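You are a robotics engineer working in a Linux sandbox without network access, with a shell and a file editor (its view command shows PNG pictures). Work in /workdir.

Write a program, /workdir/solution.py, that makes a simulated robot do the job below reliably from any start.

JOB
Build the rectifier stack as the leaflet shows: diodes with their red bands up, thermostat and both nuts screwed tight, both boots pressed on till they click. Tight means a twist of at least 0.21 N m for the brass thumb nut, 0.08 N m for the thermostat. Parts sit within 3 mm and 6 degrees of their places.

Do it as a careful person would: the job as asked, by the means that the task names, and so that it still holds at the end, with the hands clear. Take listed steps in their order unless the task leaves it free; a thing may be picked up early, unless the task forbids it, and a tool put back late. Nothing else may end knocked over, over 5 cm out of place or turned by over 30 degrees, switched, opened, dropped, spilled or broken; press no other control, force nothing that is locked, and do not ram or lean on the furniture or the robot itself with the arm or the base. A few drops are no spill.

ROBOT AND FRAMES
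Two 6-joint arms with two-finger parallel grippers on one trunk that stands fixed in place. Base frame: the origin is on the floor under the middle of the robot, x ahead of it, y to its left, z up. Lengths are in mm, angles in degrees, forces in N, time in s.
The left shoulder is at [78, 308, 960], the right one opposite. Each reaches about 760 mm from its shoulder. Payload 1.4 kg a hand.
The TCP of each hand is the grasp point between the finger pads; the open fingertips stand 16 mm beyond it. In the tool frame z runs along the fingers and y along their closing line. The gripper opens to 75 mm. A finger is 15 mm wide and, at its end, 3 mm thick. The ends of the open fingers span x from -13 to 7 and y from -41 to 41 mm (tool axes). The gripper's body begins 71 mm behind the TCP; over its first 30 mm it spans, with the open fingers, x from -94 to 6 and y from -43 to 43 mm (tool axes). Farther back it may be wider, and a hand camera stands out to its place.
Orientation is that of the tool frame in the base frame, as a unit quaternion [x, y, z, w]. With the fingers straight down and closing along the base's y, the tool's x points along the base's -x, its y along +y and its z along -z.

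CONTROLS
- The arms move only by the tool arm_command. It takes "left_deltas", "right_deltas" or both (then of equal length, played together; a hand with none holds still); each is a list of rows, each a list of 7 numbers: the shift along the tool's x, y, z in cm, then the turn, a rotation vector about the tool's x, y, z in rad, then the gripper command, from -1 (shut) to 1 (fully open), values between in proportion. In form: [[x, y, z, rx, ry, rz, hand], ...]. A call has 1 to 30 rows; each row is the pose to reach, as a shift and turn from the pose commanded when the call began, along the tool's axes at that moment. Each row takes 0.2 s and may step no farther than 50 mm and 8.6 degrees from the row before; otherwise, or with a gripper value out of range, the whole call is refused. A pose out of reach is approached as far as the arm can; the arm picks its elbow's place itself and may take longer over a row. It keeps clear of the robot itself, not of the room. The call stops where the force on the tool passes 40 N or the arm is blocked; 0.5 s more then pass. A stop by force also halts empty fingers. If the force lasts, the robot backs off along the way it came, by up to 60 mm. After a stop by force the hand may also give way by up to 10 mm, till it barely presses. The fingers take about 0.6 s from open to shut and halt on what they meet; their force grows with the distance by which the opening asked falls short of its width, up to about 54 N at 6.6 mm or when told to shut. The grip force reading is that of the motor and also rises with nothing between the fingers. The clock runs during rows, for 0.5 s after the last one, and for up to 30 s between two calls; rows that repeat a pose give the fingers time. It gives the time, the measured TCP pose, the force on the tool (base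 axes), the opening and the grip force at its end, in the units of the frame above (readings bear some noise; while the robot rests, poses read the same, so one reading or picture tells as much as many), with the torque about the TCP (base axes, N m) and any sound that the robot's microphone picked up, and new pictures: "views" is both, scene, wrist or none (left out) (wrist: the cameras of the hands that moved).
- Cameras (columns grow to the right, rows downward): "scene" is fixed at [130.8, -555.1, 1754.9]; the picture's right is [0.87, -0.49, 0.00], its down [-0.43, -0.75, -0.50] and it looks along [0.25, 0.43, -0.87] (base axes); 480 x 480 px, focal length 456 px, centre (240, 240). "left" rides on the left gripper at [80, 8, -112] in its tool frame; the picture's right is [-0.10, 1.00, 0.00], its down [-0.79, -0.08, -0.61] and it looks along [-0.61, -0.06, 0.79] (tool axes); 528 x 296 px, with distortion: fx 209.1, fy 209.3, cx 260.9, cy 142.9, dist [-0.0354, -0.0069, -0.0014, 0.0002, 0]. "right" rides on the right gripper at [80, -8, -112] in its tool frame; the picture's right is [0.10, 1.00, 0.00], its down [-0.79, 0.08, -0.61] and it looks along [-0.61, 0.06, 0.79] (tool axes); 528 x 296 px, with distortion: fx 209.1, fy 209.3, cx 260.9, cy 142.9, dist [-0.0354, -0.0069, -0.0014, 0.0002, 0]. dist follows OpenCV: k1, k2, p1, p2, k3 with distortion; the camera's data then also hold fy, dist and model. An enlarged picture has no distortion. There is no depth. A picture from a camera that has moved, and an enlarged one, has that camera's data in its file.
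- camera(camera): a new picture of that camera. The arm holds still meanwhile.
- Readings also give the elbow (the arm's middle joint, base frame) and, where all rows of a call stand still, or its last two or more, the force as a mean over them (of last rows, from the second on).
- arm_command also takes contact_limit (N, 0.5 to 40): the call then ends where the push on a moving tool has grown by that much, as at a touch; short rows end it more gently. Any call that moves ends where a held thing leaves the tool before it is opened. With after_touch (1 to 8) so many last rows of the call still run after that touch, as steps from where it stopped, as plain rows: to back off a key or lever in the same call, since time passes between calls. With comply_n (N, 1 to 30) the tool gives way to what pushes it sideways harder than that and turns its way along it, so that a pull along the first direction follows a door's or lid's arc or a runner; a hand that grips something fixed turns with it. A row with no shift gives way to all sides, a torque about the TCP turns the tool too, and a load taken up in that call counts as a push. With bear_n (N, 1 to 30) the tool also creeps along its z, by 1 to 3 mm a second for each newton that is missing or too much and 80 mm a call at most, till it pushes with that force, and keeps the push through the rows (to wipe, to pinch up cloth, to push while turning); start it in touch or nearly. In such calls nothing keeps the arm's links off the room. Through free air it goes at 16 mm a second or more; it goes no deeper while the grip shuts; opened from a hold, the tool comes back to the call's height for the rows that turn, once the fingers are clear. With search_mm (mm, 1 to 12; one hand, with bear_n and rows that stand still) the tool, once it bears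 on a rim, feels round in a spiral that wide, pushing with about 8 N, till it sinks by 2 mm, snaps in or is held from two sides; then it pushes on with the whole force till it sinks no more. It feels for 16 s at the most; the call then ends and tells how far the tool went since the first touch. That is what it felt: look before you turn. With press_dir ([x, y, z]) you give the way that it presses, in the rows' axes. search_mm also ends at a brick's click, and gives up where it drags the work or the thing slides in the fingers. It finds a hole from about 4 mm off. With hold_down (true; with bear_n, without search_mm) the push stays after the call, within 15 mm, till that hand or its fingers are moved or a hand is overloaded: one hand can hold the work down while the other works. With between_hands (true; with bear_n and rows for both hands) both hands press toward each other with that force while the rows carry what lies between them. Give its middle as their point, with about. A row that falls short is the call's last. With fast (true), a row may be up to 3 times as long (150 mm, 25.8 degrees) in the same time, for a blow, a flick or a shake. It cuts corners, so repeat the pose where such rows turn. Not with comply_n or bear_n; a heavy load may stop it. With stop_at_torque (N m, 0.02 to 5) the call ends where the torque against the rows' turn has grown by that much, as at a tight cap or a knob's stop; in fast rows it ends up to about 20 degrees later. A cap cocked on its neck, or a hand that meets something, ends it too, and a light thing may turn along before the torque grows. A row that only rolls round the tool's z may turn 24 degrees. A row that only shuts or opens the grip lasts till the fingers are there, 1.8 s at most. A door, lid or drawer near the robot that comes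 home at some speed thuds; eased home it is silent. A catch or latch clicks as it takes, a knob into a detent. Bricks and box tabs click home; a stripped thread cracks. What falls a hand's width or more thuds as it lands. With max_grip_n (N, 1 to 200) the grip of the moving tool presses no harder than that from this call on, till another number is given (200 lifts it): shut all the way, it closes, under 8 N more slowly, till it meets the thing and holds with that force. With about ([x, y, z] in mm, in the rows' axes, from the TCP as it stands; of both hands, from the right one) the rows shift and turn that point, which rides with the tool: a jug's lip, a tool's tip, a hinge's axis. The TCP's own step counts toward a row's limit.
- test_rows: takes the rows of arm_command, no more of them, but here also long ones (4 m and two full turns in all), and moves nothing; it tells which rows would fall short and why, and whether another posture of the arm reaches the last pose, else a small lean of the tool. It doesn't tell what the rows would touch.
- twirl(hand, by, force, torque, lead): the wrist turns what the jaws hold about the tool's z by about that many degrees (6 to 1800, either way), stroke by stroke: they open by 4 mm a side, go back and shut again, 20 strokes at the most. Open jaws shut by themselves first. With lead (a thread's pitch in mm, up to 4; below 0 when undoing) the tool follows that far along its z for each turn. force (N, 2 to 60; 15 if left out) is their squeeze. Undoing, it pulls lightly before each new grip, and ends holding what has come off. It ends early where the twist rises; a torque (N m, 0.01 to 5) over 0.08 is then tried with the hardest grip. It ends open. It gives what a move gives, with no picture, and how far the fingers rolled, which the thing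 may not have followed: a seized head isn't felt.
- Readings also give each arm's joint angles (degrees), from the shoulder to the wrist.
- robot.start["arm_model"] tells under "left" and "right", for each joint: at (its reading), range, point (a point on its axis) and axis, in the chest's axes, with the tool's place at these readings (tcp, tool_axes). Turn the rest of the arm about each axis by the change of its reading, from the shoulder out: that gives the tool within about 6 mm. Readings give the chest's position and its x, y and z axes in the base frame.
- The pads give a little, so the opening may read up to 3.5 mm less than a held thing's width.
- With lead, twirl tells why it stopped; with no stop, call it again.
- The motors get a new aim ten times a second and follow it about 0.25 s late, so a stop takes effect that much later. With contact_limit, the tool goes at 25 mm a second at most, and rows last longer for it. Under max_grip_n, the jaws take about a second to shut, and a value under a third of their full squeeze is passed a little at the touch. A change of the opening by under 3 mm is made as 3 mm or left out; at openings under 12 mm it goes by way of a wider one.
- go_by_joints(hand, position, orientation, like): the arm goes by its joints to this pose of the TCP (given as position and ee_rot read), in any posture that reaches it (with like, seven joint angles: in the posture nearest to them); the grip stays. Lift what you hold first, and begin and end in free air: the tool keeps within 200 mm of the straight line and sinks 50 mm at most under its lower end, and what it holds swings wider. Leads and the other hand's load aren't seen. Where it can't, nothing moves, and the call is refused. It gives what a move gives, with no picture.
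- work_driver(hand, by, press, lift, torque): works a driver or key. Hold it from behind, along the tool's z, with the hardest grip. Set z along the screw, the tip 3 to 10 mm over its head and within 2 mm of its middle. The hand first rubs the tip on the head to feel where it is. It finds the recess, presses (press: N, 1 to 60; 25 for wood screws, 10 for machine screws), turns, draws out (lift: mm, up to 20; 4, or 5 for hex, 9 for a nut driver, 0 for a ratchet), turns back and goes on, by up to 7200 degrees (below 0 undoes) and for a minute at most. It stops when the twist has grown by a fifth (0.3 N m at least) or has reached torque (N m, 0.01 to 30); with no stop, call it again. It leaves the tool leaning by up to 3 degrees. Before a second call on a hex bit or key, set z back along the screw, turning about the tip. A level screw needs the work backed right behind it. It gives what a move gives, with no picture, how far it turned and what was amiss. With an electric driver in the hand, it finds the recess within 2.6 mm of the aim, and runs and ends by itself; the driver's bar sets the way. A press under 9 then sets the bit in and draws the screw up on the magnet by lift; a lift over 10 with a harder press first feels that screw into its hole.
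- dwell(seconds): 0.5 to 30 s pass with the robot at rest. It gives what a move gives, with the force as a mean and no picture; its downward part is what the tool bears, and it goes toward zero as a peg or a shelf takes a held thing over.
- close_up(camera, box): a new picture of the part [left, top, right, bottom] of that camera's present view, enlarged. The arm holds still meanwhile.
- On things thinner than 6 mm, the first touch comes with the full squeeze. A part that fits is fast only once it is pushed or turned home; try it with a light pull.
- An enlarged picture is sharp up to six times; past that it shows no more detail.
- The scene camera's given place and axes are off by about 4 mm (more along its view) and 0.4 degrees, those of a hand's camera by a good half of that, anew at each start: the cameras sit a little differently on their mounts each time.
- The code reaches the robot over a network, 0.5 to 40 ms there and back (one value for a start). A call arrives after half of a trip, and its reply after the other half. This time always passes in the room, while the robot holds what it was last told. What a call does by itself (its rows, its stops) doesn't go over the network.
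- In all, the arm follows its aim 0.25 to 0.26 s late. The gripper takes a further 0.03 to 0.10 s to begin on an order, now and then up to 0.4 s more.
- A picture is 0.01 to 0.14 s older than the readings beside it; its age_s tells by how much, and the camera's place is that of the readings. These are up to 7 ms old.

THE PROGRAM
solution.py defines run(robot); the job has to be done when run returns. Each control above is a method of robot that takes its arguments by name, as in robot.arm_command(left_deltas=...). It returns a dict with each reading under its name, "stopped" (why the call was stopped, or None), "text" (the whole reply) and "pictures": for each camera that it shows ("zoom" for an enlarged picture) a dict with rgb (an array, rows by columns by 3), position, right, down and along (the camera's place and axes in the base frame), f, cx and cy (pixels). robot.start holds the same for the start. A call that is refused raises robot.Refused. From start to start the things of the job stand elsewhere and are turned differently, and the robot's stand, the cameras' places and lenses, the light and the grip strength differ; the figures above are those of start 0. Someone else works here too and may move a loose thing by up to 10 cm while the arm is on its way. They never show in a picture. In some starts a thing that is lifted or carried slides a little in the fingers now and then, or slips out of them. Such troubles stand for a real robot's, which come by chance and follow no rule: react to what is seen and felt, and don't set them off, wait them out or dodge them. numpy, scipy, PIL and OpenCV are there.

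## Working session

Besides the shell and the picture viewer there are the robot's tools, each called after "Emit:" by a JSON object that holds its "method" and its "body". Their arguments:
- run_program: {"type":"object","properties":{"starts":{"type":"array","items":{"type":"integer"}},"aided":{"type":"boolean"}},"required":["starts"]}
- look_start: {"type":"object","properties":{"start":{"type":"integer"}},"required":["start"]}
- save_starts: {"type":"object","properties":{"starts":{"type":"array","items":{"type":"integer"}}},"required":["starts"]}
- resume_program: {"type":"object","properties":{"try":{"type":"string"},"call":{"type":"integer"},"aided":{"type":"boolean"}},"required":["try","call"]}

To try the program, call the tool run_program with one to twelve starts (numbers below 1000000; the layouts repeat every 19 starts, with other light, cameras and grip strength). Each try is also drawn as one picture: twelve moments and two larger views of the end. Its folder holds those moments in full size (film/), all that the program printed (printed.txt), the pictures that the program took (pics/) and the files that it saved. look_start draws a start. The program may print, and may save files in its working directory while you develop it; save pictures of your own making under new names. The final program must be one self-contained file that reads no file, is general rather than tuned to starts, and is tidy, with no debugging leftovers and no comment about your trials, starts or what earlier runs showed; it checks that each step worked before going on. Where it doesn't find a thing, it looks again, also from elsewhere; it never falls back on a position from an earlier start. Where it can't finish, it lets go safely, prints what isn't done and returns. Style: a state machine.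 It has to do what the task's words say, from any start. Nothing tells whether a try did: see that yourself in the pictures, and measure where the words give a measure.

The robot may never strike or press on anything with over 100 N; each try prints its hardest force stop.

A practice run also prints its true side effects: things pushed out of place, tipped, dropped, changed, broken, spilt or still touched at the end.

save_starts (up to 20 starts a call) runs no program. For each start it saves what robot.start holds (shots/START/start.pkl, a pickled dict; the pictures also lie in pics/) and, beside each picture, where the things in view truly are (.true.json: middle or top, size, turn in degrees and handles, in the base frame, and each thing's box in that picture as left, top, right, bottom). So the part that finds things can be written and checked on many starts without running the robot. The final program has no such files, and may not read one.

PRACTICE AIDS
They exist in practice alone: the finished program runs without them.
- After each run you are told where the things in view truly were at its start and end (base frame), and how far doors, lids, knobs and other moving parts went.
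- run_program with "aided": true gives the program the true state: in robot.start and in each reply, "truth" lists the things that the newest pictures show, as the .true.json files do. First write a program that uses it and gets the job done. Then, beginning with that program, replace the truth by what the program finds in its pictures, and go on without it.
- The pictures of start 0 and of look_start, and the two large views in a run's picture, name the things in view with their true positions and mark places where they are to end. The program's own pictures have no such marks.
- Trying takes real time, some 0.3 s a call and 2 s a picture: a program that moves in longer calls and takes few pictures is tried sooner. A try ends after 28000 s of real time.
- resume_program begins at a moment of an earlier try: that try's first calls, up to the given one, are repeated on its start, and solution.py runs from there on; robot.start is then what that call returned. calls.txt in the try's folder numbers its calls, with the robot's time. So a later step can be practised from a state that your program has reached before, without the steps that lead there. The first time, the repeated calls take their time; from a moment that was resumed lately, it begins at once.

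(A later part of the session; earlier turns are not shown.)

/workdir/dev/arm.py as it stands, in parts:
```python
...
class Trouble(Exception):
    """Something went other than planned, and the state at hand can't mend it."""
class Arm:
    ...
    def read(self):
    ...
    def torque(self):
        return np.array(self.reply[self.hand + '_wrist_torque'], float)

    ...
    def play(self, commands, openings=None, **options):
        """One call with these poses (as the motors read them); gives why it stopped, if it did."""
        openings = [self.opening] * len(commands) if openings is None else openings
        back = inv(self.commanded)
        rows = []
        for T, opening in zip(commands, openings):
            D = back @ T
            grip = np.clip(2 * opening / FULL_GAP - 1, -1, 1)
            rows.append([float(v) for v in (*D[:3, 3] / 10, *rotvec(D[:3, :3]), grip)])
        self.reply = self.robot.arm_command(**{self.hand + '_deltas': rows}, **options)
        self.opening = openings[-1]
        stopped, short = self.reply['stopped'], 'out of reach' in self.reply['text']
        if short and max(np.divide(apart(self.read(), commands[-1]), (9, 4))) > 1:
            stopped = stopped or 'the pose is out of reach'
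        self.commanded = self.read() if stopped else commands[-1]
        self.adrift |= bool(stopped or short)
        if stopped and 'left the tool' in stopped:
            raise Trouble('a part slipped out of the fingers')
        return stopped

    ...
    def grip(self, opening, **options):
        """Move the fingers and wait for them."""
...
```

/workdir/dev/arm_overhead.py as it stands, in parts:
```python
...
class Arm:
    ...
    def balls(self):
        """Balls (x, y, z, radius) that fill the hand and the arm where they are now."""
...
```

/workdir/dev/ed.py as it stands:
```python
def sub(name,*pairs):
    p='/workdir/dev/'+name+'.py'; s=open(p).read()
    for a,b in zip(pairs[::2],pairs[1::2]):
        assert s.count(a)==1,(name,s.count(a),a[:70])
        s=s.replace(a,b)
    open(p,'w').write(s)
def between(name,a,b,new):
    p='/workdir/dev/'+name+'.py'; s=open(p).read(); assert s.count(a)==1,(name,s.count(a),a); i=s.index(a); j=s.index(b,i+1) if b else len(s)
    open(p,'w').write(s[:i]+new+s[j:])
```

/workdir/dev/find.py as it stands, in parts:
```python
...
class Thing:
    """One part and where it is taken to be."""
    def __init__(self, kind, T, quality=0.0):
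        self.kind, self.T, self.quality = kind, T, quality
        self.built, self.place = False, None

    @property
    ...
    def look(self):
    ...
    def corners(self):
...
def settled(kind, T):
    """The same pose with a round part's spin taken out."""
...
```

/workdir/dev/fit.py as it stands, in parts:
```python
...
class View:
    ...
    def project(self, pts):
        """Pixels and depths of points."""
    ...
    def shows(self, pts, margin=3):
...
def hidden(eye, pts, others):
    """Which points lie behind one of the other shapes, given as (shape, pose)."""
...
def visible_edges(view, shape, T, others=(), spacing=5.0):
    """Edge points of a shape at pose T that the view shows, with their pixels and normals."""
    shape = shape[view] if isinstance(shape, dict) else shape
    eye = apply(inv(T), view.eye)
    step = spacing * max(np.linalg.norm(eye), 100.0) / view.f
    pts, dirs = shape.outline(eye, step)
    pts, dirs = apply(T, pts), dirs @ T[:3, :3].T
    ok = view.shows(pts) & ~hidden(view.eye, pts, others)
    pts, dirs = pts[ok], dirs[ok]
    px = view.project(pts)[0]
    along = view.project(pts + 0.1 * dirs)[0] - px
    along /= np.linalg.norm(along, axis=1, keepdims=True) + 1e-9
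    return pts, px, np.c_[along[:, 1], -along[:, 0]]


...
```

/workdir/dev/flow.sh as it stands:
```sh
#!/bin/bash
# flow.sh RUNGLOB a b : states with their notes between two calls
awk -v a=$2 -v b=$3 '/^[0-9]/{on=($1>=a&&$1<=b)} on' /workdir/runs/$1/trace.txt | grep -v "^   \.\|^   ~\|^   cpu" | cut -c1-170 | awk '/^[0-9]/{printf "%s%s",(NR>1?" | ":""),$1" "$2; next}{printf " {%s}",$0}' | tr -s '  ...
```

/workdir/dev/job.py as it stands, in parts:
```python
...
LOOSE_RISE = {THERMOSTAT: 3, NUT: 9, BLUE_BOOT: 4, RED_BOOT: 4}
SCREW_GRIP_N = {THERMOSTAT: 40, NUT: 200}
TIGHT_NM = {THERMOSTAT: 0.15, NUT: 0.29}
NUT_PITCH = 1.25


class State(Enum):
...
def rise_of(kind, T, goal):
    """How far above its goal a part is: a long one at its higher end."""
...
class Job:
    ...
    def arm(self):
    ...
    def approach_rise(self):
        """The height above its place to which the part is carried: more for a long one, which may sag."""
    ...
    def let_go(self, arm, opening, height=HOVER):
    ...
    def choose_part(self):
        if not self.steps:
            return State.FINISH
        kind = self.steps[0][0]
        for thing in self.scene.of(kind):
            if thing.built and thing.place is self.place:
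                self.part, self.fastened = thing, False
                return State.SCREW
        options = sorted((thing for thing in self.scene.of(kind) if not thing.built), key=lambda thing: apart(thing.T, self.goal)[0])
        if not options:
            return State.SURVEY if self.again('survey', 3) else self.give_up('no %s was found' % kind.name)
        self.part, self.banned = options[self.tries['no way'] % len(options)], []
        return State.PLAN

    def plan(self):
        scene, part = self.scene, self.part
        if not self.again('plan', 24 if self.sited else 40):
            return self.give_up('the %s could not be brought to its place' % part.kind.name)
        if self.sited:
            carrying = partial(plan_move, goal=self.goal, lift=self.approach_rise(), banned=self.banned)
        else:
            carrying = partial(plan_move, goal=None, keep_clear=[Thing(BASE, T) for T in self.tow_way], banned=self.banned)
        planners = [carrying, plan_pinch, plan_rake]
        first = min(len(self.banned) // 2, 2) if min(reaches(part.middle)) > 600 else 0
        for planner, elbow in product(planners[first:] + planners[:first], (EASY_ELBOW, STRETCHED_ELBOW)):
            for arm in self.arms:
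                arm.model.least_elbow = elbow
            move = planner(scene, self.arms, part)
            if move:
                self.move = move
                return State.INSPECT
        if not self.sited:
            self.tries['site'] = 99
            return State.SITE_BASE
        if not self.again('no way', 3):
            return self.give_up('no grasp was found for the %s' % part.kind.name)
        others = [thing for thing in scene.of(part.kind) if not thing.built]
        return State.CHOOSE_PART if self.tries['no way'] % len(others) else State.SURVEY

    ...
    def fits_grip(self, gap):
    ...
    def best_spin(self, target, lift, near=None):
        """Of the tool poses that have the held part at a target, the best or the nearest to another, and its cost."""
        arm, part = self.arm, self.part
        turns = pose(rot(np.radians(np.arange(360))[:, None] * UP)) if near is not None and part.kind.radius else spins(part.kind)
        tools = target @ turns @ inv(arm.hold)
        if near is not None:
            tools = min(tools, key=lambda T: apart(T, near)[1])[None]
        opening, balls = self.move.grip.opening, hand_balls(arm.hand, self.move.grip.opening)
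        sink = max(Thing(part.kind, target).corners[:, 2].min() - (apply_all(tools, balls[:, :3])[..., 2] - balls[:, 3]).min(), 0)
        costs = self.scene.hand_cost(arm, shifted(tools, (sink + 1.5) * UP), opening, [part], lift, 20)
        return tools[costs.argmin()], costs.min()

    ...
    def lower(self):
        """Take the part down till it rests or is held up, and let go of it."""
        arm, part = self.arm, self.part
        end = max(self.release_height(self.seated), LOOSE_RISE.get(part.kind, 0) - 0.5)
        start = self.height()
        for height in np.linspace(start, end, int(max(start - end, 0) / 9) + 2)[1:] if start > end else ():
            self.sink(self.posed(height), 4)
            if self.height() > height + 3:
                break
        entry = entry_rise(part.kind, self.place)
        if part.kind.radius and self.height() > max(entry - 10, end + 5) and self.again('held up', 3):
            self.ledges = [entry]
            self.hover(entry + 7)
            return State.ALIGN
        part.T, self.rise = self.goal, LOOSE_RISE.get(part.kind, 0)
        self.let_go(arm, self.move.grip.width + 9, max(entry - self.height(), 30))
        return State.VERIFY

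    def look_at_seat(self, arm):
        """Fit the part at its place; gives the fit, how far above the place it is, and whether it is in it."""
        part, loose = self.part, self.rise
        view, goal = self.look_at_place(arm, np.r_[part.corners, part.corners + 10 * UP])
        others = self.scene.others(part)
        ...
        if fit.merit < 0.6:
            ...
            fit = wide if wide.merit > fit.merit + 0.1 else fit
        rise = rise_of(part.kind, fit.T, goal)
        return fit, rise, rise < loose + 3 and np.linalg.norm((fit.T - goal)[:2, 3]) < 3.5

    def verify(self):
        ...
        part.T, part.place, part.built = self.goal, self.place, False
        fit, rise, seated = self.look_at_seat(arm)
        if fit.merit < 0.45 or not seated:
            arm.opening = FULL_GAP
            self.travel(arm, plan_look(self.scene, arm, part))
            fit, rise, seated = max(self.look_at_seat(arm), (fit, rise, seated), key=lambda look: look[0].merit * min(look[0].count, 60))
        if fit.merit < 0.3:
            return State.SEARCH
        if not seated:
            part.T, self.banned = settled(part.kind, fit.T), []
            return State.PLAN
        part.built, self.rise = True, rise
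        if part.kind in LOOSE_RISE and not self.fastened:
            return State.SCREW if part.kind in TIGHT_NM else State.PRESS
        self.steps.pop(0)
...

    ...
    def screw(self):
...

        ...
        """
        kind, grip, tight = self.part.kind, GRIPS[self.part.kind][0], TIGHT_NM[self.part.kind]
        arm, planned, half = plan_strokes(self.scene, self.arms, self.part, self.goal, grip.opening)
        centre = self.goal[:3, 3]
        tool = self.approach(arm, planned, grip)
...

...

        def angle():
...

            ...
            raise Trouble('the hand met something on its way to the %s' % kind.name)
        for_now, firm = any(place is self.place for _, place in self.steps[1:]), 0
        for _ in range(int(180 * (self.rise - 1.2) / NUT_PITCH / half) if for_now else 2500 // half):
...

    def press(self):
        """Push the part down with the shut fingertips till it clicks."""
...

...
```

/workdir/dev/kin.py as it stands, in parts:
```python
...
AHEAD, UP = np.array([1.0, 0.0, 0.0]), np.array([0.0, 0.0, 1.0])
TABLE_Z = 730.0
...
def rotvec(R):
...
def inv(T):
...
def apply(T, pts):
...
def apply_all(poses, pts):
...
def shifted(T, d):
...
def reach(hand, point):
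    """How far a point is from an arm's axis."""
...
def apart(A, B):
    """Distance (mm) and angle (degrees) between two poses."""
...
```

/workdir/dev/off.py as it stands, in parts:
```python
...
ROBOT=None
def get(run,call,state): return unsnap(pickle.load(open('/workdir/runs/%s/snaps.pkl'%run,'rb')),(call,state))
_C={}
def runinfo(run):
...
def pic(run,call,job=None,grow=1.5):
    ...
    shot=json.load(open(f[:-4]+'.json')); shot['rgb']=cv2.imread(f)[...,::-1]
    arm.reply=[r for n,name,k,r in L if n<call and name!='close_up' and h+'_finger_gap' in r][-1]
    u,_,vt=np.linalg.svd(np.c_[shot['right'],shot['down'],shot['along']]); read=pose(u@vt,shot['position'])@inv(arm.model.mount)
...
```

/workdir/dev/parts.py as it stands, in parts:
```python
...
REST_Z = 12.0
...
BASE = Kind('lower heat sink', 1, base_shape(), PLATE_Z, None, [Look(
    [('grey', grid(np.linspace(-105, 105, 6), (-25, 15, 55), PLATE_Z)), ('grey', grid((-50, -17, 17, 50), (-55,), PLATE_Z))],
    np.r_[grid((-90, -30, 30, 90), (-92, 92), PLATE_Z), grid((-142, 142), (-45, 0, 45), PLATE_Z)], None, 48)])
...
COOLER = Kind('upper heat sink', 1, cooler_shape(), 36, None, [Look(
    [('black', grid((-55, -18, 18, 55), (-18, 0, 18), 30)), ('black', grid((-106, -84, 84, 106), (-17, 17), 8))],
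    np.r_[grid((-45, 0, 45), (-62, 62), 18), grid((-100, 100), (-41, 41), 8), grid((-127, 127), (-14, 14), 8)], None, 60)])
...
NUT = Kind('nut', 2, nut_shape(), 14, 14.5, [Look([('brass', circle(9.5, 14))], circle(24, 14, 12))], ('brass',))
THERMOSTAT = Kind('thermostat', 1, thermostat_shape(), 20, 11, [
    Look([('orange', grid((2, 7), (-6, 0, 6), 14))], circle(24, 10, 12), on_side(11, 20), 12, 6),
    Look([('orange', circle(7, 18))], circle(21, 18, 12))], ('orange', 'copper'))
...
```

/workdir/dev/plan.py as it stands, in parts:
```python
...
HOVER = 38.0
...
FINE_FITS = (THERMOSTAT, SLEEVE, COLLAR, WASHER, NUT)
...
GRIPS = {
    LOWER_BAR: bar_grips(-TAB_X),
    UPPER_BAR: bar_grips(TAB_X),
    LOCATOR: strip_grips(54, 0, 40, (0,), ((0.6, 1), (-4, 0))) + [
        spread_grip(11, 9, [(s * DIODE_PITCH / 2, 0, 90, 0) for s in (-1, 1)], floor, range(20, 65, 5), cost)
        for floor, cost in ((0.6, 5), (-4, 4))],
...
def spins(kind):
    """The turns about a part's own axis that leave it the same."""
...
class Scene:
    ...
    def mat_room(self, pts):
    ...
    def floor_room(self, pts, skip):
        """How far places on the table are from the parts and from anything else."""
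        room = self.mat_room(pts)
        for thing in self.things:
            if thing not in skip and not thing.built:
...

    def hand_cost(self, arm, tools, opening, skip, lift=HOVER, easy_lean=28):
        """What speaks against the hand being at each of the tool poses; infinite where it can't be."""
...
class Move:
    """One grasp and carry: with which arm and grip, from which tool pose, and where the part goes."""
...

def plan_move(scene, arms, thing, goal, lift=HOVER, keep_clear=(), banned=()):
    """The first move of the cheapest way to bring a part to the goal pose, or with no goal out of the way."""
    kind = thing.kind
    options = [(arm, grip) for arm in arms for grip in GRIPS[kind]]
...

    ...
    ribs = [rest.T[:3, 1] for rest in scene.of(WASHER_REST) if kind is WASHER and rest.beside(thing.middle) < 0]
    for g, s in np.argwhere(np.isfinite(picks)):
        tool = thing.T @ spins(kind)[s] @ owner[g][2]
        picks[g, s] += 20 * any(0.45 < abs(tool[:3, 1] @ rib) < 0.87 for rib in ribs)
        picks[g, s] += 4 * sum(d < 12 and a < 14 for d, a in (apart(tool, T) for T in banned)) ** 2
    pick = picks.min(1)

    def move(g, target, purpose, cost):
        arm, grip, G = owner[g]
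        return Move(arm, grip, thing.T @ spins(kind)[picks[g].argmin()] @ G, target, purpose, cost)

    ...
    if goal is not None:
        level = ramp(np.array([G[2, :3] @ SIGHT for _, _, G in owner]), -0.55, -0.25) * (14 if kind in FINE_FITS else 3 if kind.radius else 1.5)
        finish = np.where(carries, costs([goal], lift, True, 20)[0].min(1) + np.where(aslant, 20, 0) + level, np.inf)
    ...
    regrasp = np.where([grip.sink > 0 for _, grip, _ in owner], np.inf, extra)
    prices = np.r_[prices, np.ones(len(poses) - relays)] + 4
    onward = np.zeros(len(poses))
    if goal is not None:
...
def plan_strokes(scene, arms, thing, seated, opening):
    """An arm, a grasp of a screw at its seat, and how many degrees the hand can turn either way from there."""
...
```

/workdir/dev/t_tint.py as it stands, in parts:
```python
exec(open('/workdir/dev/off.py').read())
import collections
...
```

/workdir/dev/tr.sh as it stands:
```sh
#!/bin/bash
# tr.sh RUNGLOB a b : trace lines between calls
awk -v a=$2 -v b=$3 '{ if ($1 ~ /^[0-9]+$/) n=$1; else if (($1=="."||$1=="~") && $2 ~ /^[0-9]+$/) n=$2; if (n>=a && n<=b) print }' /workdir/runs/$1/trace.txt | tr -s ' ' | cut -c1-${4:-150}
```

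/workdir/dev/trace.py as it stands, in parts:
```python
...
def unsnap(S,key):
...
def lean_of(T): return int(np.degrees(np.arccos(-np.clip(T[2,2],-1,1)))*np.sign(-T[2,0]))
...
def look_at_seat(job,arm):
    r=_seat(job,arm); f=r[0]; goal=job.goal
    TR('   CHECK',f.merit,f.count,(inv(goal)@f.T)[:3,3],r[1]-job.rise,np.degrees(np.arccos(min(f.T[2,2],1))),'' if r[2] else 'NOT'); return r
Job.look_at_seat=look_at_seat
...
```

```bash
cd /workdir/dev; cat > screws.py <<'E'
import sys
exec(open('/workdir/dev/off.py').read())
for d in sorted(sum((glob.glob('/workdir/runs/'+a) for a in sys.argv[1:]),[])):
    run=os.path.basename(d)
    try: P,L,S=runinfo(run)
    except Exception: continue
    ks=[k for k in S if k[0]!='mat']; out=[]
    for i,(a,b) in enumerate(zip(ks,ks[1:])):
        if a[1]!='SCREW': continue
        j=unsnap(S,a); j2=unsnap(S,b); h=j2.move.arm.hand; tot=0; tq=[]; prev=None
        for n,name,k,r in L:
            if a[0]<n<=b[0] and name=='arm_command' and h+'_deltas' in k:
                R=Rotation.from_quat(r[h+'_ee_rot']).as_matrix()
                if prev is not None and not k.get('fast') and r[h+'_finger_gap']<j2.move.grip.width+2:
                    t=-np.degrees(rotvec(R@prev.T)[2]); tot+=t; tq.append('%d%s:%.2f'%(t,'s' if r['stopped'] else '',r[h+'_wrist_torque'][2]))
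                prev=R
        after=unsnap(S,ks[i+2]).rise if i+2<len(ks) else 0
        out.append('   %s %.1f>%.1f %d(%.1fmm) %s'%(j.part.kind.name[:3],j.rise,after,tot,tot/360*1.25,' '.join(tq[-7:]).replace('0.','.')))
    if len(out)>1: print(run[-3:]); print('\n'.join(out))
    del _C[run]
E
python3 screws.py '03[89]_*' '04*'
```

```text
116
   the 2.2>-0.9 1096(3.8mm) 149:.04 149:.02 149:.04 25s:-.09 11:.30 1s:-.09 11:.17
   nut 8.4>1.6 1940(6.7mm) 149:.06 148:.06 149:.04 149:.06 149:.04 149:.08 149:.07
   nut 7.3>-0.9 2299(8.0mm) 149:.06 149:.01 148:.09 31s:-.06 11:.29 3s:-.11 11:.33
   nut -0.9>-0.4 225(0.8mm) 148:.21 66s:-.12 10:.46
119
   the 2.5>-0.4 1100(3.8mm) 149:.04 149:.07 149:.02 28s:-.03 11:.24 2s:-.15 11:.35
   nut 5.2>2.7 1045(3.6mm) 149:.10 149:.05 149:.11 149:.10 149:.09 149:.05 149:.06
   nut 8.4>-0.3 2367(8.2mm) 149:.05 149:.03 149:.12 96s:-.08 12:.25 7s:-.15 10:.40
   nut -0.3>2.5 535(1.9mm) 11:.23 3s:-.07 11:.21 4s:-.15 11:.22 3s:-.14 11:.28
125
   the 2.4>-0.3 1099(3.8mm) 149:.05 149:.07 149:.03 27s:-.11 12:.15 1s:-.06 12:.16
   nut 6.3>1.5 1344(4.7mm) 149:.05 149:.07 149:.03 149:.07 149:.04 149:.05 149:.04
   nut 7.9>-0.7 2353(8.2mm) 149:.15 69s:-.09 11:.23 4s:-.10 11:.29 3s:-.08 10:.41
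   nut -0.7>0.5 346(1.2mm) 11:.29 3s:-.08 11:.22 3s:-.11 11:.28 3s:-.07 11:.34
126
   the 2.4>-0.4 1097(3.8mm) 149:.04 149:.04 149:.02 26s:-.07 11:.25 1s:-.12 11:.39
   nut 7.2>1.6 1645(5.7mm) 149:.11 149:.07 149:.05 149:.07 149:.04 149:.08 149:.06
   nut 7.5>-0.3 2333(8.1mm) 12:.13 35s:-.11 11:.27 3s:-.10 11:.25 2s:-.18 10:.36
   nut -0.3>0.1 526(1.8mm) 148:.16 28s:-.03 11:.31 16s:-.04 11:.28 2s:-.10 9:.61
128
   the 2.5>-0.2 1100(3.8mm) 149:.00 149:.02 149:.02 27s:-.09 11:.25 1s:-.13 11:.33
   nut 7.0>2.1 1644(5.7mm) 149:.08 149:.01 149:.06 149:.08 149:.09 149:.05 149:.04
   nut 7.7>-0.3 2332(8.1mm) 148:.12 53s:.04 11:.25 4s:-.16 10:.28 2s:-.23 9:.53
   nut -0.3>0.8 166(0.6mm) 11:.20 4s:-.09 11:.23 25s:-.05 11:.24 3s:-.13 11:.25
137
   the 2.3>-0.1 1095(3.8mm) 149:.05 149:.04 149:.04 24s:-.09 11:.25 0s:-.12 11:.26
   nut 6.1>2.7 1345(4.7mm) 149:.08 149:.06 149:.04 149:.05 149:.02 149:.08 149:.11
   nut 6.0>-0.2 2338(8.1mm) 149:.06 149:.07 148:.10 71s:-.07 11:.19 3s:-.13 11:.32
   nut -0.2>2.3 288(1.0mm) 11:.20 7s:-.16 11:.20 13s:-.10 11:.22 4s:-.08 11:.22
```

```bash
cd /workdir/dev; ./flow.sh '041*127' 379 483 | cut -c1-2500; ./tr.sh '041*127' 379 396 150 | tac | awk '!/~/ || !s[$2 $3]++' | tac | grep -v "^[0-9]"; python3 sheet.py 2 0.6 $(ls ../runs/041*127/o038[0-9]_look_at.jpg ../runs/041*127/o04[456][0-9]_look_at.jpg | head -3) ../runs/041*127/film/11_*
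```

```text
379 CHOOSE_PART | 379 PLAN {move drag right lean 41 w 50 cost 143.4 from [730 -131 737] r 690 to [715 -145 737]} | 379 INSPECT | 384 GRASP | 388 DRAG | 391 SEARCH {at [717 -142 737] 0.53} | 396 PLAN | 396 SURVEY {found lowerh[395,52]0.00 locato[395,52]0.85 sleeve[356,-37]0.78 diode[374,4]0.77 diode[395,52]0.77 diode[416,101]0.76 sleeve[434,141]0.73 thermo[347,74]0.70 washer[419} | 439 SITE_BASE {base [395 52 730] -113.7 None} | 439 CHOOSE_PART | 439 PLAN {move drag right lean 36 w 50 cost 144.7 from [718 -138 738] r 677 to [718 -118 738]} | 439 INSPECT | 442 GRASP | 446 DRAG | 449 SEARCH {at [721 -132 734] 0.46} | 454 PLAN {move drag right lean 46 w 50 cost 145.7 from [721 -132 734] r 682 to [711 -149 734]} | 454 INSPECT | 456 PLAN {move drag right lean 36 w 50 cost 145.9 from [720 -124 737] r 683 to [720 -104 737]} | 456 INSPECT | 457 GRASP | 461 DRAG | 464 SEARCH {at [718 -116 736] 0.49} | 469 PLAN {move drag right lean 38 w 50 cost 150.9 from [718 -116 736] r 683 to [718 -96 736]} | 469 INSPECT | 471 GRASP | 475 DRAG | 478 SEARCH {at [721 -106 732] 0.53} | 483 PLAN | 483 SURVEY {found lowerh[395,52]0.00 locato[395,52]0.85 sleeve[356,-37]0.78 diode[374,4]0.77 diode[395,52]0.77 diode[417,101]0.76 sleeve[434,141]0.73 thermo[347,73]0.70 washer[419}
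 ~ 379 look_at_base 0.88/0.89 n164 d [0.62 -0.06 1.2] r [0.17 -0.17 -0.22]
 ~ 379 look_at_seat 0.71/0.72 n148 d [0.34 -0.59 -0.13] r [-0.38 -0.18 -0.00]
 CHECK 0.71 148 [0.82 1.3 0.82] -0.13 0.46 
 move drag right lean 41 w 50 cost 143.4 from [730 -131 737] r 690 to [715 -145 737]
 cpu 10.9
 . anchor 382 was [0.02 0.03 -0.33] now [0.20 0.10 0.50] 
 ~ 384 look_at 0.80/0.81 n310 d [2.3 -3.5 0.63] r [0.06 0.33 -0.23]
 . 385 r grasp z 766.9 lag [-1.1 -0.80 0.42] [-0.20 0.20 -0.10] F [-3 0 2] tq -0.06 gap 63.8 
 . 386 r grasp z 761.0 lag [0.52 -0.20 1.2] [-0.30 -0.10 0.10] F [4 0 0] tq -0.02 gap 63.8 
 . 387 r grasp z 757.4 lag [0.32 -0.62 0.05] [-0.30 -0.10 0.10] F [3 0 0] tq -0.04 gap 63.8 
 . 388 r grip z 757.2 lag [0.32 -0.12 -0.15] [-0.00 -0.00 0.10] F [-4 0 0] tq 0.02 gap 49.5 
 . 389 r drag z 757.2 lag [2.9 2.2 -0.59] [0.30 -0.50 -0.10] F [6 1 0] tq -0.03 gap 49.5 
 . 390 r grip z 756.7 lag [1.2 1.1 -0.99] [0.30 -0.00 -0.30] F [4 1 -2] tq -0.01 gap 63.5 
 . 391 r rise z 793.7 lag [-0.02 0.69 -1.9] [0.10 0.40 -0.20] F [-2 0 -1] tq -0.04 gap 63.5 
 at [717 -142 737] 0.53
 cpu 19.8
 . anchor 397 was [0.35 0.23 -0.20] now [0.10 -0.10 0.10] 
 . anchor 400 was [0.45 0.13 -0.10] now [0.00 0.10 0.00] 
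 . anchor 420 was [-0.58 -0.07 -0.03] now [0.00 -0.20 0.00] 
```

View /tmp/a.png

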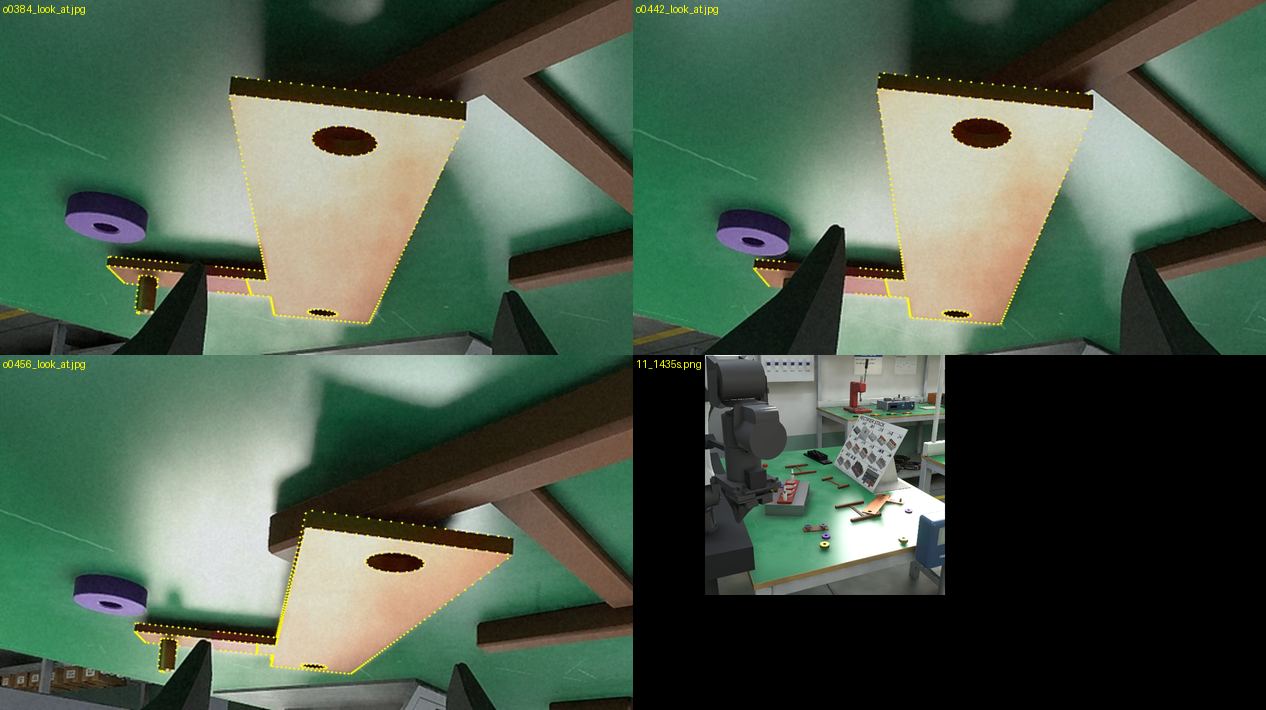

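```bash
cd /workdir/dev; ./tr.sh '041*128' 474 512 150 | tac | awk '!/~/ || !s[$2 $3]++' | tac | cut -c1-140; ./flow.sh '041*137' 336 400
```

```text
 . 474 l grasp z 745.5 lag [0.04 -0.99 1.8] [0.20 0.10 0.10] F [-1 0 1] tq 0.03 gap 68.3 
 . 475 l grip z 744.7 lag [0.14 -0.49 1.0] [0.20 -0.30 0.10] F [-8 -2 1] tq 0.04 gap 53.8 
 . 476 l rise z 757.9 lag [-13.6 -1.4 -15.7] [-0.40 3.5 0.10] F [2 -1 -6] tq -0.04 gap 53.8 
476 CARRY upper heat sink
 ~ 477 look_in_hand 0.80/0.80 n626 d [0.80 0.06 -0.72] r [0.06 2.3 -0.07]
478 ALIGN upper heat sink
 ~ 480 look_at_base 0.77/0.78 n105 d [0.18 0.14 1.6] r [0.10 0.03 -0.54]
 ~ 480 look_in_hand 0.75/0.75 n625 d [-0.03 0.25 0.02] r [0.09 -0.01 -0.02]
 . 481 l hover z 868.2 lag [3.0 5.6 -6.8] [2.3 -1.1 -0.50] F [7 -2 -5] tq -0.04 gap 53.8 
481 ALIGN upper heat sink
 ~ 483 look_at_base 0.74/0.75 n108 d [-0.65 -0.56 2.1] r [-0.12 0.10 -0.25]
 ~ 483 look_in_hand 0.71/0.71 n622 d [-0.02 -0.44 0.01] r [0.12 -0.01 0.00]
483 INSERT upper heat sink
 . 484 l hover z 863.7 lag [2.6 5.8 -6.0] [2.6 -1.3 -0.30] F [2 0 -4] tq -0.02 gap 53.8 
 . 485 l insert z 855.8 lag [3.0 5.6 -5.8] [2.4 -1.3 -0.60] F [0 0 -3] tq 0.00 gap 53.8 
 ~ 486 look_in_hand 0.74/0.74 n623 d [-0.04 1.3 -0.07] r [-0.35 -0.02 -0.06]
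 . 487 l hover z 838.7 lag [2.9 6.0 -5.9] [2.3 -1.3 -0.50] F [-1 0 -3] tq -0.01 gap 53.8 
487 ALIGN upper heat sink
 ~ 489 look_at_base 0.73/0.75 n280 d [0.95 0.05 0.18] r [0.55 0.17 0.54]
 ~ 489 look_in_hand 0.77/0.77 n627 d [-0.02 0.78 0.05] r [0.08 -0.01 -0.02]
489 INSERT upper heat sink
 . 490 l hover z 831.7 lag [5.7 4.5 -7.7] [2.4 -1.6 0.40] F [4 -2 -6] tq -0.01 gap 53.8 
 . 491 l wiggle z 828.0 lag [1.1 6.3 -6.7] [2.7 -0.50 0.60] F [-1 0 -4] tq -0.01 gap 53.8 
 . 492 l wiggle z 823.4 lag [3.3 5.4 -5.9] [2.0 -1.5 -0.50] F [-4 2 -2] tq -0.06 gap 53.8 
 ~ 493 look_in_hand 0.71/0.72 n647 d [0.54 -1.1 -0.81] r [0.17 -0.03 -0.21]
493 LOWER upper heat sink
 . 494 l lower z 823.4 lag [3.3 5.6 -4.9] [1.9 -1.7 -0.40] F [3 -1 0] tq -0.01 gap 53.8 
 . 495 l grip z 826.3 lag [1.4 1.8 -2.0] [0.50 -0.60 -0.20] F [-2 0 0] tq -0.01 gap 63.0 
 . 496 l rise z 861.1 lag [0.57 2.0 -2.4] [0.40 -0.40 -0.00] F [0 0 -1] tq 0.00 gap 63.0 
496 VERIFY upper heat sink
 ~ 498 look_at_base 0.74/0.74 n123 d [-1.2 -0.63 0.48] r [-0.13 0.02 -0.27]
 ~ 498 look_at_seat 0.60/0.64 n750 d [0.00 0.07 -6.8] r [0.50 -2.2 2.2]
 CHECK 0.64 750 [-0.09 0.19 30.7] 33.0 2.3 NOT
 ~ 501 look_at_base 0.87/0.87 n155 d [1.4 0.22 -0.05] r [-0.01 -0.02 0.11]
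 ~ 501 look_at_seat 0.70/0.82 n725 d [-2.0 0.28 4.3] r [-1.8 1.2 -0.34]
 CHECK 0.70 725 [0.87 -1.8 4.2] 7.9 2.1 NOT
501 PLAN upper heat sink
 move build right lean 12 w 54 cost 0.22 from [368 -4 807] r 427 to [370 -4 803]
501 INSPECT upper heat sink
 . anchor 503 was [0.46 -0.82 -0.19] now [0.10 -0.10 0.20] 
 ~ 505 look_at 0.86/0.86 n615 d [0.44 0.70 -0.25] r [-0.02 0.21 0.23]
505 GRASP upper heat sink
 . 506 r grasp z 829.8 lag [-0.01 0.51 0.03] [-0.20 0.10 -0.10] F [1 -1 1] tq -0.04 gap 68.6 
 . 507 r grasp z 825.3 lag [0.65 -0.15 -0.13] [-0.30 0.10 -0.20] F [-4 -2 -1] tq -0.04 gap 68.6 
 . 508 r grip z 824.9 lag [0.35 0.05 -0.63] [-0.20 -0.10 -0.10] F [0 1 0] tq -0.03 gap 53.8 
 . 509 r rise z 852.1 lag [-1.3 -1.2 -3.3] [-0.60 0.30 -0.10] F [3 3 -7] tq -0.01 gap 53.8 
509 CARRY upper heat sink
 ~ 510 look_in_hand 0.87/0.87 n467 d [-0.67 -0.22 -0.65] r [0.18 -0.03 0.23]
511 ALIGN upper heat sink
336 CHOOSE_PART | 336 PLAN {move relay right lean 23 w 50 cost 11.3 from [585 -129 734] r 551 to [280 -85 730]} | 336 INSPECT | 340 GRASP | 344 PLAN {move relay right lean 37 w 50 cost 12.7 from [585 -132 734] r 551 to [280 -85 730]} | 344 INSPECT | 346 GRASP | 350 SEARCH {at [589 -128 734] 0.67} | 355 PLAN {move relay right lean 22 w 50 cost 13.5 from [589 -128 734] r 556 to [280 -85 730]} | 355 INSPECT | 357 GRASP | 361 PLAN {move relay right lean 27 w 50 cost 13.9 from [590 -128 734] r 556 to [280 -85 730]} | 361 INSPECT | 363 GRASP | 367 SEARCH {at [593 -126 734] 0.61} | 372 PLAN {move relay right lean 43 w 50 cost 14.1 from [593 -126 734] r 560 to [280 -85 730]} | 372 INSPECT | 374 GRASP | 378 PLAN {move relay right lean 27 w 50 cost 16.2 from [593 -128 734] r 560 to [280 -85 730]} | 378 INSPECT | 380 GRASP | 384 CARRY | 385 SET_DOWN | 392 PLAN {move build left lean 10 w 50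 cost 3.1 from [279 -85 731] r 442 to [341 132 799]} | 392 INSPECT | 397 GRASP
```

```bash
cd /workdir/dev; ./tr.sh '041*137' 340 384 150 | grep "grasp\|grip" | cut -c1-120 | head -24;  ./tr.sh '041*128' 578 600 150 | grep "grasp\|grip" | cut -c1-120; python3 sheet.py 2 0.6 ../runs/041*137/o0340_look_at.jpg ../runs/041*128/o0493_look_in_hand.jpg ../runs/041*128/o0498_look_at_seat.jpg ../runs/041*128/o0501_look_at_seat.jpg
```

```text
 . 341 r grasp z 756.4 lag [-0.41 -0.03 5.7] [0.20 0.10 0.40] F [0 0 6] tq 0.04 gap 63.2 
 . 342 r grasp z 754.5 lag [-0.44 0.67 10.9] [0.40 0.20 0.50] F [1 0 15] tq 0.15 gap 63.2 
 . 343 r grip z 754.3 lag [-0.44 0.67 10.7] [0.40 0.20 0.50] F [0 -1 14] tq 0.10 gap 63.2 
 . 347 r grasp z 756.8 lag [-0.04 0.02 2.8] [0.10 -0.10 -0.20] F [-7 -3 5] tq 0.06 gap 63.2 
 . 348 r grasp z 755.3 lag [5.3 0.79 8.4] [0.30 -1.4 -0.10] F [-2 0 8] tq 0.03 gap 63.2 
 . 349 r grip z 755.3 lag [5.4 0.79 8.4] [0.20 -1.4 -0.20] F [-2 -2 8] tq 0.11 gap 63.2 
 . 358 r grasp z 756.3 lag [-0.12 0.07 4.8] [-0.20 0.40 0.20] F [-8 -3 8] tq 0.04 gap 63.9 
 . 359 r grasp z 754.9 lag [-0.53 1.0 10.3] [0.00 0.10 0.40] F [-2 -1 14] tq 0.14 gap 63.6 
 . 360 r grip z 754.8 lag [-0.33 0.62 10.2] [0.00 0.10 0.40] F [-1 -1 14] tq 0.11 gap 63.6 
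 . 364 r grasp z 756.6 lag [-0.59 0.53 4.6] [0.40 0.20 0.10] F [-7 -3 4] tq 0.05 gap 63.9 
 . 365 r grasp z 754.7 lag [2.5 1.9 10.4] [0.40 -0.60 0.30] F [-3 -2 11] tq 0.08 gap 63.9 
 . 366 r grip z 754.6 lag [2.6 1.9 10.3] [0.40 -0.60 0.30] F [-4 -1 11] tq 0.11 gap 63.9 
 . 375 r grasp z 755.9 lag [1.5 1.1 5.9] [0.10 -0.50 -0.10] F [-1 0 6] tq 0.07 gap 64.3 
 . 376 r grasp z 753.7 lag [8.0 2.8 11.8] [0.70 -2.5 -0.20] F [-5 -2 9] tq 0.05 gap 64.3 
 . 377 r grip z 753.7 lag [8.2 2.8 11.8] [0.80 -2.6 -0.30] F [-6 -2 9] tq 0.09 gap 64.3 
 . 381 r grasp z 751.4 lag [-1.3 -1.2 -0.02] [-0.60 0.40 0.10] F [-9 -4 0] tq 0.00 gap 64.3 
 . 382 r grasp z 747.3 lag [-1.8 -1.8 0.81] [-0.70 0.60 0.20] F [4 1 2] tq 0.01 gap 64.3 
 . 383 r grip z 746.8 lag [-0.44 -0.68 0.51] [-0.20 0.00 0.20] F [5 1 3] tq -0.01 gap 49.6 
 . 581 r grasp z 761.9 lag [-0.50 -0.49 0.42] [0.30 -0.10 0.20] F [-10 0 0] tq 0.05 gap 36.0 
 . 582 r grasp z 756.9 lag [-0.96 -0.77 1.3] [0.20 -0.00 0.10] F [-5 1 1] tq 0.02 gap 36.0 
 . 583 r grasp z 754.2 lag [-0.95 -0.65 1.1] [0.20 -0.00 0.10] F [-5 1 1] tq 0.00 gap 36.0 
 . 584 r grip z 754.2 lag [-0.45 -1.2 1.1] [-0.10 0.00 0.00] F [4 0 2] tq -0.01 gap 28.7 
 . 585 r grip z 755.2 lag [0.15 -1.3 2.1] [0.00 -0.10 0.00] F [-4 1 1] tq -0.01 gap 35.6 
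 . 594 r grasp z 763.8 lag [-0.64 0.75 1.6] [-0.10 -0.10 0.30] F [8 -2 -2] tq 0.08 gap 36.0 
 . 595 r grasp z 756.3 lag [-0.92 0.30 0.50] [-0.10 0.10 0.10] F [-11 1 1] tq 0.02 gap 36.0 
 . 596 r grasp z 754.5 lag [-0.51 -0.19 1.2] [-0.00 0.10 -0.00] F [-1 1 2] tq 0.01 gap 36.0 
 . 597 r grip z 754.3 lag [-0.61 -0.09 1.0] [-0.10 -0.00 0.00] F [0 0 0] tq -0.03 gap 30.0 
 . 598 r grip z 754.3 lag [-0.61 -0.09 1.0] [-0.10 -0.00 0.00] F [1 0 0] tq -0.01 gap 36.0 
```

View /tmp/a.png

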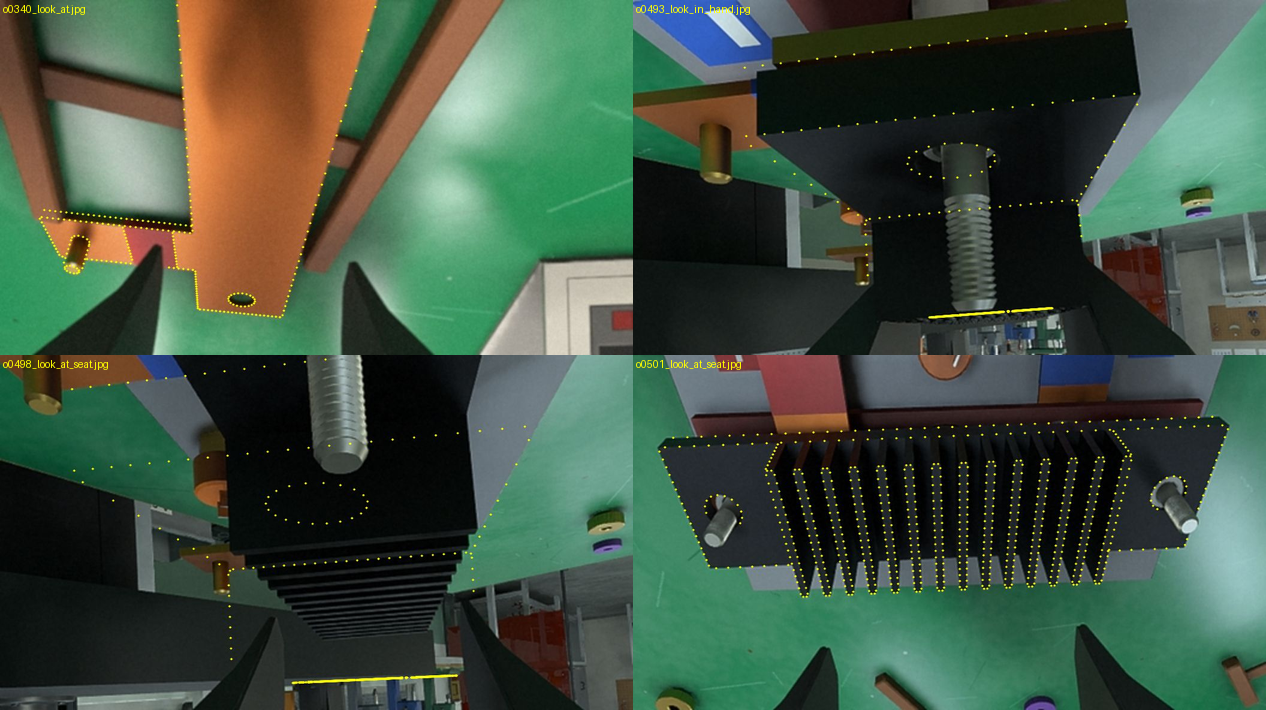

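```bash
cd /workdir/dev; cat > /tmp/e.py <<'E'
exec(open('/workdir/dev/ed.py').read())
sub('fit','''    ok = view.shows(pts) & ~hidden(view.eye, pts, others)
    pts, dirs = pts[ok], dirs[ok]
    px = view.project(pts)[0]
''','''    ok = np.flatnonzero(view.shows(pts) & ~hidden(view.eye, pts, others))
    px = view.project(pts[ok])[0]
    distinct = np.sort(np.unique(np.round(px / 2) @ (1, 1000), return_index=True)[1])
    pts, dirs, px = pts[ok[distinct]], dirs[ok[distinct]], px[distinct]
''')
sub('find','''        self.built, self.place = False, None
''','''        self.built, self.place, self.turned = False, None, 0.0
''')
sub('plan','''        """How far places on the table are from the parts and from anything else."""
        room = self.mat_room(pts)
''','''        """How far places on the table are from the parts and, unless they are as high as the rests, from anything else."""
        room = np.where(pts[..., 2] > TABLE_Z + REST_Z - 4, 99, self.mat_room(pts))
''',
'''(14 if kind in FINE_FITS else 3 if kind.radius else 1.5)''','''(14 if kind in FINE_FITS else 7 if kind is COOLER else 2)''',
'''    for g, s in np.argwhere(np.isfinite(picks)):
        tool = thing.T @ spins(kind)[s] @ owner[g][2]
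        picks[g, s] += 20 * any(0.45 < abs(tool[:3, 1] @ rib) < 0.87 for rib in ribs)
        picks[g, s] += 4 * sum(d < 12 and a < 14 for d, a in (apart(tool, T) for T in banned)) ** 2
''','''    tools = (thing.T @ spins(kind)) @ np.array([G for _, _, G in owner])[:, None]
    for rib in ribs:
        picks += 20 * (np.abs(np.abs(tools[..., :3, 1] @ rib) - 0.66) < 0.21)
    picks += 5 * sum(np.exp(-unlike(tools, T) ** 2) for T in banned) ** 1.5
''',
'''        arm, grip, G = owner[g]
        return Move(arm, grip, thing.T @ spins(kind)[picks[g].argmin()] @ G, target, purpose, cost)''',
'''        return Move(*owner[g][:2], tools[g, picks[g].argmin()], target, purpose, cost)''',
'''def plan_move(scene, arms, thing, goal, lift=HOVER, keep_clear=(), banned=()):
    """The first move of the cheapest way to bring a part to the goal pose, or with no goal out of the way."""
''','''def unlike(tools, other):
    """How much grasps differ from another in where the fingertips come down; 1 is a clear difference."""
    shift = (tools - other)[..., :3, 3] + 16 * (tools - other)[..., :3, 2]
    turn = np.linalg.norm(np.cross(tools[..., :3, 1], other[:3, 1]), axis=-1)
    lean = np.linalg.norm((tools - other)[..., :3, 2], axis=-1)
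    return np.sqrt((shift ** 2).sum(-1) / 100 + (turn / 0.4) ** 2 + (lean / 0.9) ** 2)


def plan_move(scene, arms, thing, goal, lift=HOVER, keep_clear=(), banned=(), stir=0):
    """The first move of the cheapest way to bring a part to the goal pose, or with no goal out of the way.

    Grasps like the banned ones cost more; `stir` adds that much chance to the costs of the places to put it down.
    """
''',
'''np.ones(len(poses) - relays)] + 4
''','''np.ones(len(poses) - relays)] + 4 + stir * np.random.default_rng(stir).random(len(poses))
''')
sub('job','''        sink = max(Thing(part.kind, target).corners[:, 2].min() - (apply_all(tools, balls[:, :3])[..., 2] - balls[:, 3]).min(), 0)
        costs = self.scene.hand_cost(arm, shifted(tools, (sink + 1.5) * UP), opening, [part], lift, 20)
''','''        sinks = Thing(part.kind, target).corners[:, 2].min() - (apply_all(tools, balls[:, :3])[..., 2] - balls[:, 3]).min(1)
        rises = np.clip(sinks, 0, self.move.grip.sink + 4) + 1.5
        costs = self.scene.hand_cost(arm, shifted(tools, np.outer(rises, UP)), opening, [part], lift, 20)
''',
'''        if self.sited:
            carrying = partial(plan_move, goal=self.goal, lift=self.approach_rise(), banned=self.banned)
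        else:
            carrying = partial(plan_move, goal=None, keep_clear=[Thing(BASE, T) for T in self.tow_way], banned=self.banned)
''','''        if self.sited:
            carrying = partial(plan_move, goal=self.goal, lift=self.approach_rise(), banned=self.banned, stir=max(self.tries['plan'] - 5, 0))
        else:
            carrying = partial(plan_move, goal=None, keep_clear=[Thing(BASE, T) for T in self.tow_way], banned=self.banned)
''',
'''NUT_PITCH = 1.25
''','''NUT_PITCH, NUT_TRAVEL = 1.25, 7.8
''',
'''        part.T, self.rise = self.goal, LOOSE_RISE.get(part.kind, 0)
''','''        part.T, part.turned, self.rise = self.goal, 0.0, LOOSE_RISE.get(part.kind, 0)
''',
'''        """Fit the part at its place; gives the fit, how far above the place it is, and whether it is in it."""''',
'''        """Fit the part at its place; gives the fit, and how far above and beside the place it is."""''',
'''        rise = rise_of(part.kind, fit.T, goal)
        return fit, rise, rise < loose + 3 and np.linalg.norm((fit.T - goal)[:2, 3]) < 3.5
''','''        return fit, rise_of(part.kind, fit.T, goal), np.linalg.norm((fit.T - goal)[:2, 3])
''',
'''        fit, rise, seated = self.look_at_seat(arm)
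        if fit.merit < 0.45 or not seated:
''','''        look = fit, rise, aside = self.look_at_seat(arm)
        if fit.merit < 0.45 or rise > self.rise + 3 or aside > 3.5:
''','''            fit, rise, seated = max(self.look_at_seat(arm), (fit, rise, seated), key=lambda look: look[0].merit * min(look[0].count, 60))
''','''            fit, rise, aside = max(self.look_at_seat(arm), look, key=lambda look: look[0].merit * min(look[0].count, 60))
''',
'''        if not seated:
            part.T, self.banned = settled(part.kind, fit.T), []
            return State.PLAN
        part.built, self.rise = True, rise
''','''        if rise > LOOSE_RISE.get(part.kind, 0) + 3 or aside > 3.5:
            part.T, self.banned = settled(part.kind, fit.T), []
            return State.PLAN
        if self.fastened and rise > 3.5:
            self.fastened, part.turned = False, max(NUT_TRAVEL - rise, 0) * 360 / NUT_PITCH
        part.built, self.rise = True, rise
''')
between('job','''        for_now, firm = any(''','''    def press(self):''','''        for_now, stops = any(place is self.place for _, place in self.steps[1:]), 0
        limit = (NUT_TRAVEL - 0.6) * 360 / NUT_PITCH if for_now else part.turned + 3600
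        while part.turned < limit - 10 and stops < 40:
            back = [arm.commanded] + turn(angle(), half, 20)
            arm.play(back + back[-1:] * 4, [grip.width + 9] * (len(back) + 2) + [0, 0], fast=True, max_grip_n=SCREW_GRIP_N[kind])
            if not self.fits_grip(arm.gap):
                raise Trouble('the fingers missed the %s' % kind.name)
            end = max(half - (limit - part.turned), -half)
            stopped = arm.run(turn(half, end, 8)[1:], stop_at_torque=tight * min(0.7 + 0.08 * stops, 1.1))
            if stopped:
                arm.run(turn(angle(), angle() - 14, 4)[1:])
            part.turned += half - angle()
            stops += bool(stopped) or abs(arm.torque[2]) > tight
            if stops > 1 and abs(arm.torque[2]) > tight:
                break
        else:
            if not for_now:
                raise Trouble('the %s does not get tight' % kind.name)
        self.fastened, self.rise = True, 0.0
        self.let_go(arm, grip.width + 9, 30)
        return State.VERIFY

''')
sub('job','''        kind, grip, tight = self.part.kind, GRIPS[self.part.kind][0], TIGHT_NM[self.part.kind]
        arm, planned, half = plan_strokes(self.scene, self.arms, self.part, self.goal, grip.opening)
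''','''        part, kind = self.part, self.part.kind
        grip, tight = GRIPS[kind][0], TIGHT_NM[kind]
        arm, planned, half = plan_strokes(self.scene, self.arms, part, self.goal, grip.opening)
''','TIGHT_NM = {THERMOSTAT: 0.15, NUT: 0.29}','TIGHT_NM = {THERMOSTAT: 0.16, NUT: 0.31}',
'''                self.part, self.fastened = thing, False
''','''                self.part, self.fastened, self.rise = thing, False, 0.0
''')
sub('trace',"'' if r[2] else 'NOT')","'' if r[1]<job.rise+3 and r[2]<3.5 else 'NOT')")
E
python3 /tmp/e.py; grep -n "self.rise" job.py; cat > /tmp/t.py <<'E'
exec(open('/workdir/dev/off.py').read())
import time
for run,key in (('041_start127',(379,'PLAN')),('041_start139',(166,'PLAN')),('041_start137',(344,'PLAN')),('041_start137',(355,'PLAN'))):
    j=get(run,*key); t=time.time(); s=j.plan(); m=j.move; p=j.part
    print(run,key,s,round(time.time()-t,1),m.purpose,round(m.cost,1),m.arm.hand,'lean',lean_of(m.tool),'elbow',np.degrees(m.arm.model.least_elbow),'r',reach(m.arm.hand,p.middle).round(),apply(inv(p.T)@m.tool,[0,0,16]).round(1).tolist(),(m.target[:3,3]-p.T[:3,3]).round(),[apply(inv(p.T)@b,[0,0,16]).round(1).tolist() for b in j.banned])
j=get('041_start139',175,'SET_DOWN'); print(j.best_spin(j.move.target,30)[1])
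E
python3 /tmp/t.py
```

```text
69:        self.rise = self.seems = 0.0
361:                self.part, self.fastened, self.rise = thing, False, 0.0
662:        part.T, part.turned, self.rise = self.goal, 0.0, LOOSE_RISE.get(part.kind, 0)
668:        part, loose = self.part, self.rise
686:        if fit.merit < 0.45 or rise > self.rise + 3 or aside > 3.5:
697:        part.built, self.rise = True, rise
753:        self.fastened, self.rise = True, 0.0
766:        self.rise *= not self.fastened
041_start127 (379, 'PLAN') State.INSPECT 11.1 drag 25.2 right lean 41 elbow 35.0 r 691.0 [-100.5, -0.0, 4.8] [-60.   0.   0.] []
041_start139 (166, 'PLAN') State.INSPECT 6.1 relay 13.2 right lean 11 elbow 35.0 r 390.0 [7.8, -0.0, 16.5] [ 51. 225.   1.] []
041_start137 (344, 'PLAN') State.INSPECT 10.5 relay 13.5 right lean 17 elbow 35.0 r 551.0 [-1.7, 0.0, -0.8] [-305.   47.   -4.] [[12.9, -0.0, -0.3]]
041_start137 (355, 'PLAN') State.INSPECT 10.3 relay 14.0 right lean 27 elbow 35.0 r 557.0 [26.7, 0.0, 0.2] [-309.   43.   -4.] [[10.4, -5.2, -0.3], [8.3, -3.1, 1.5]]
0.16466119785563357
```

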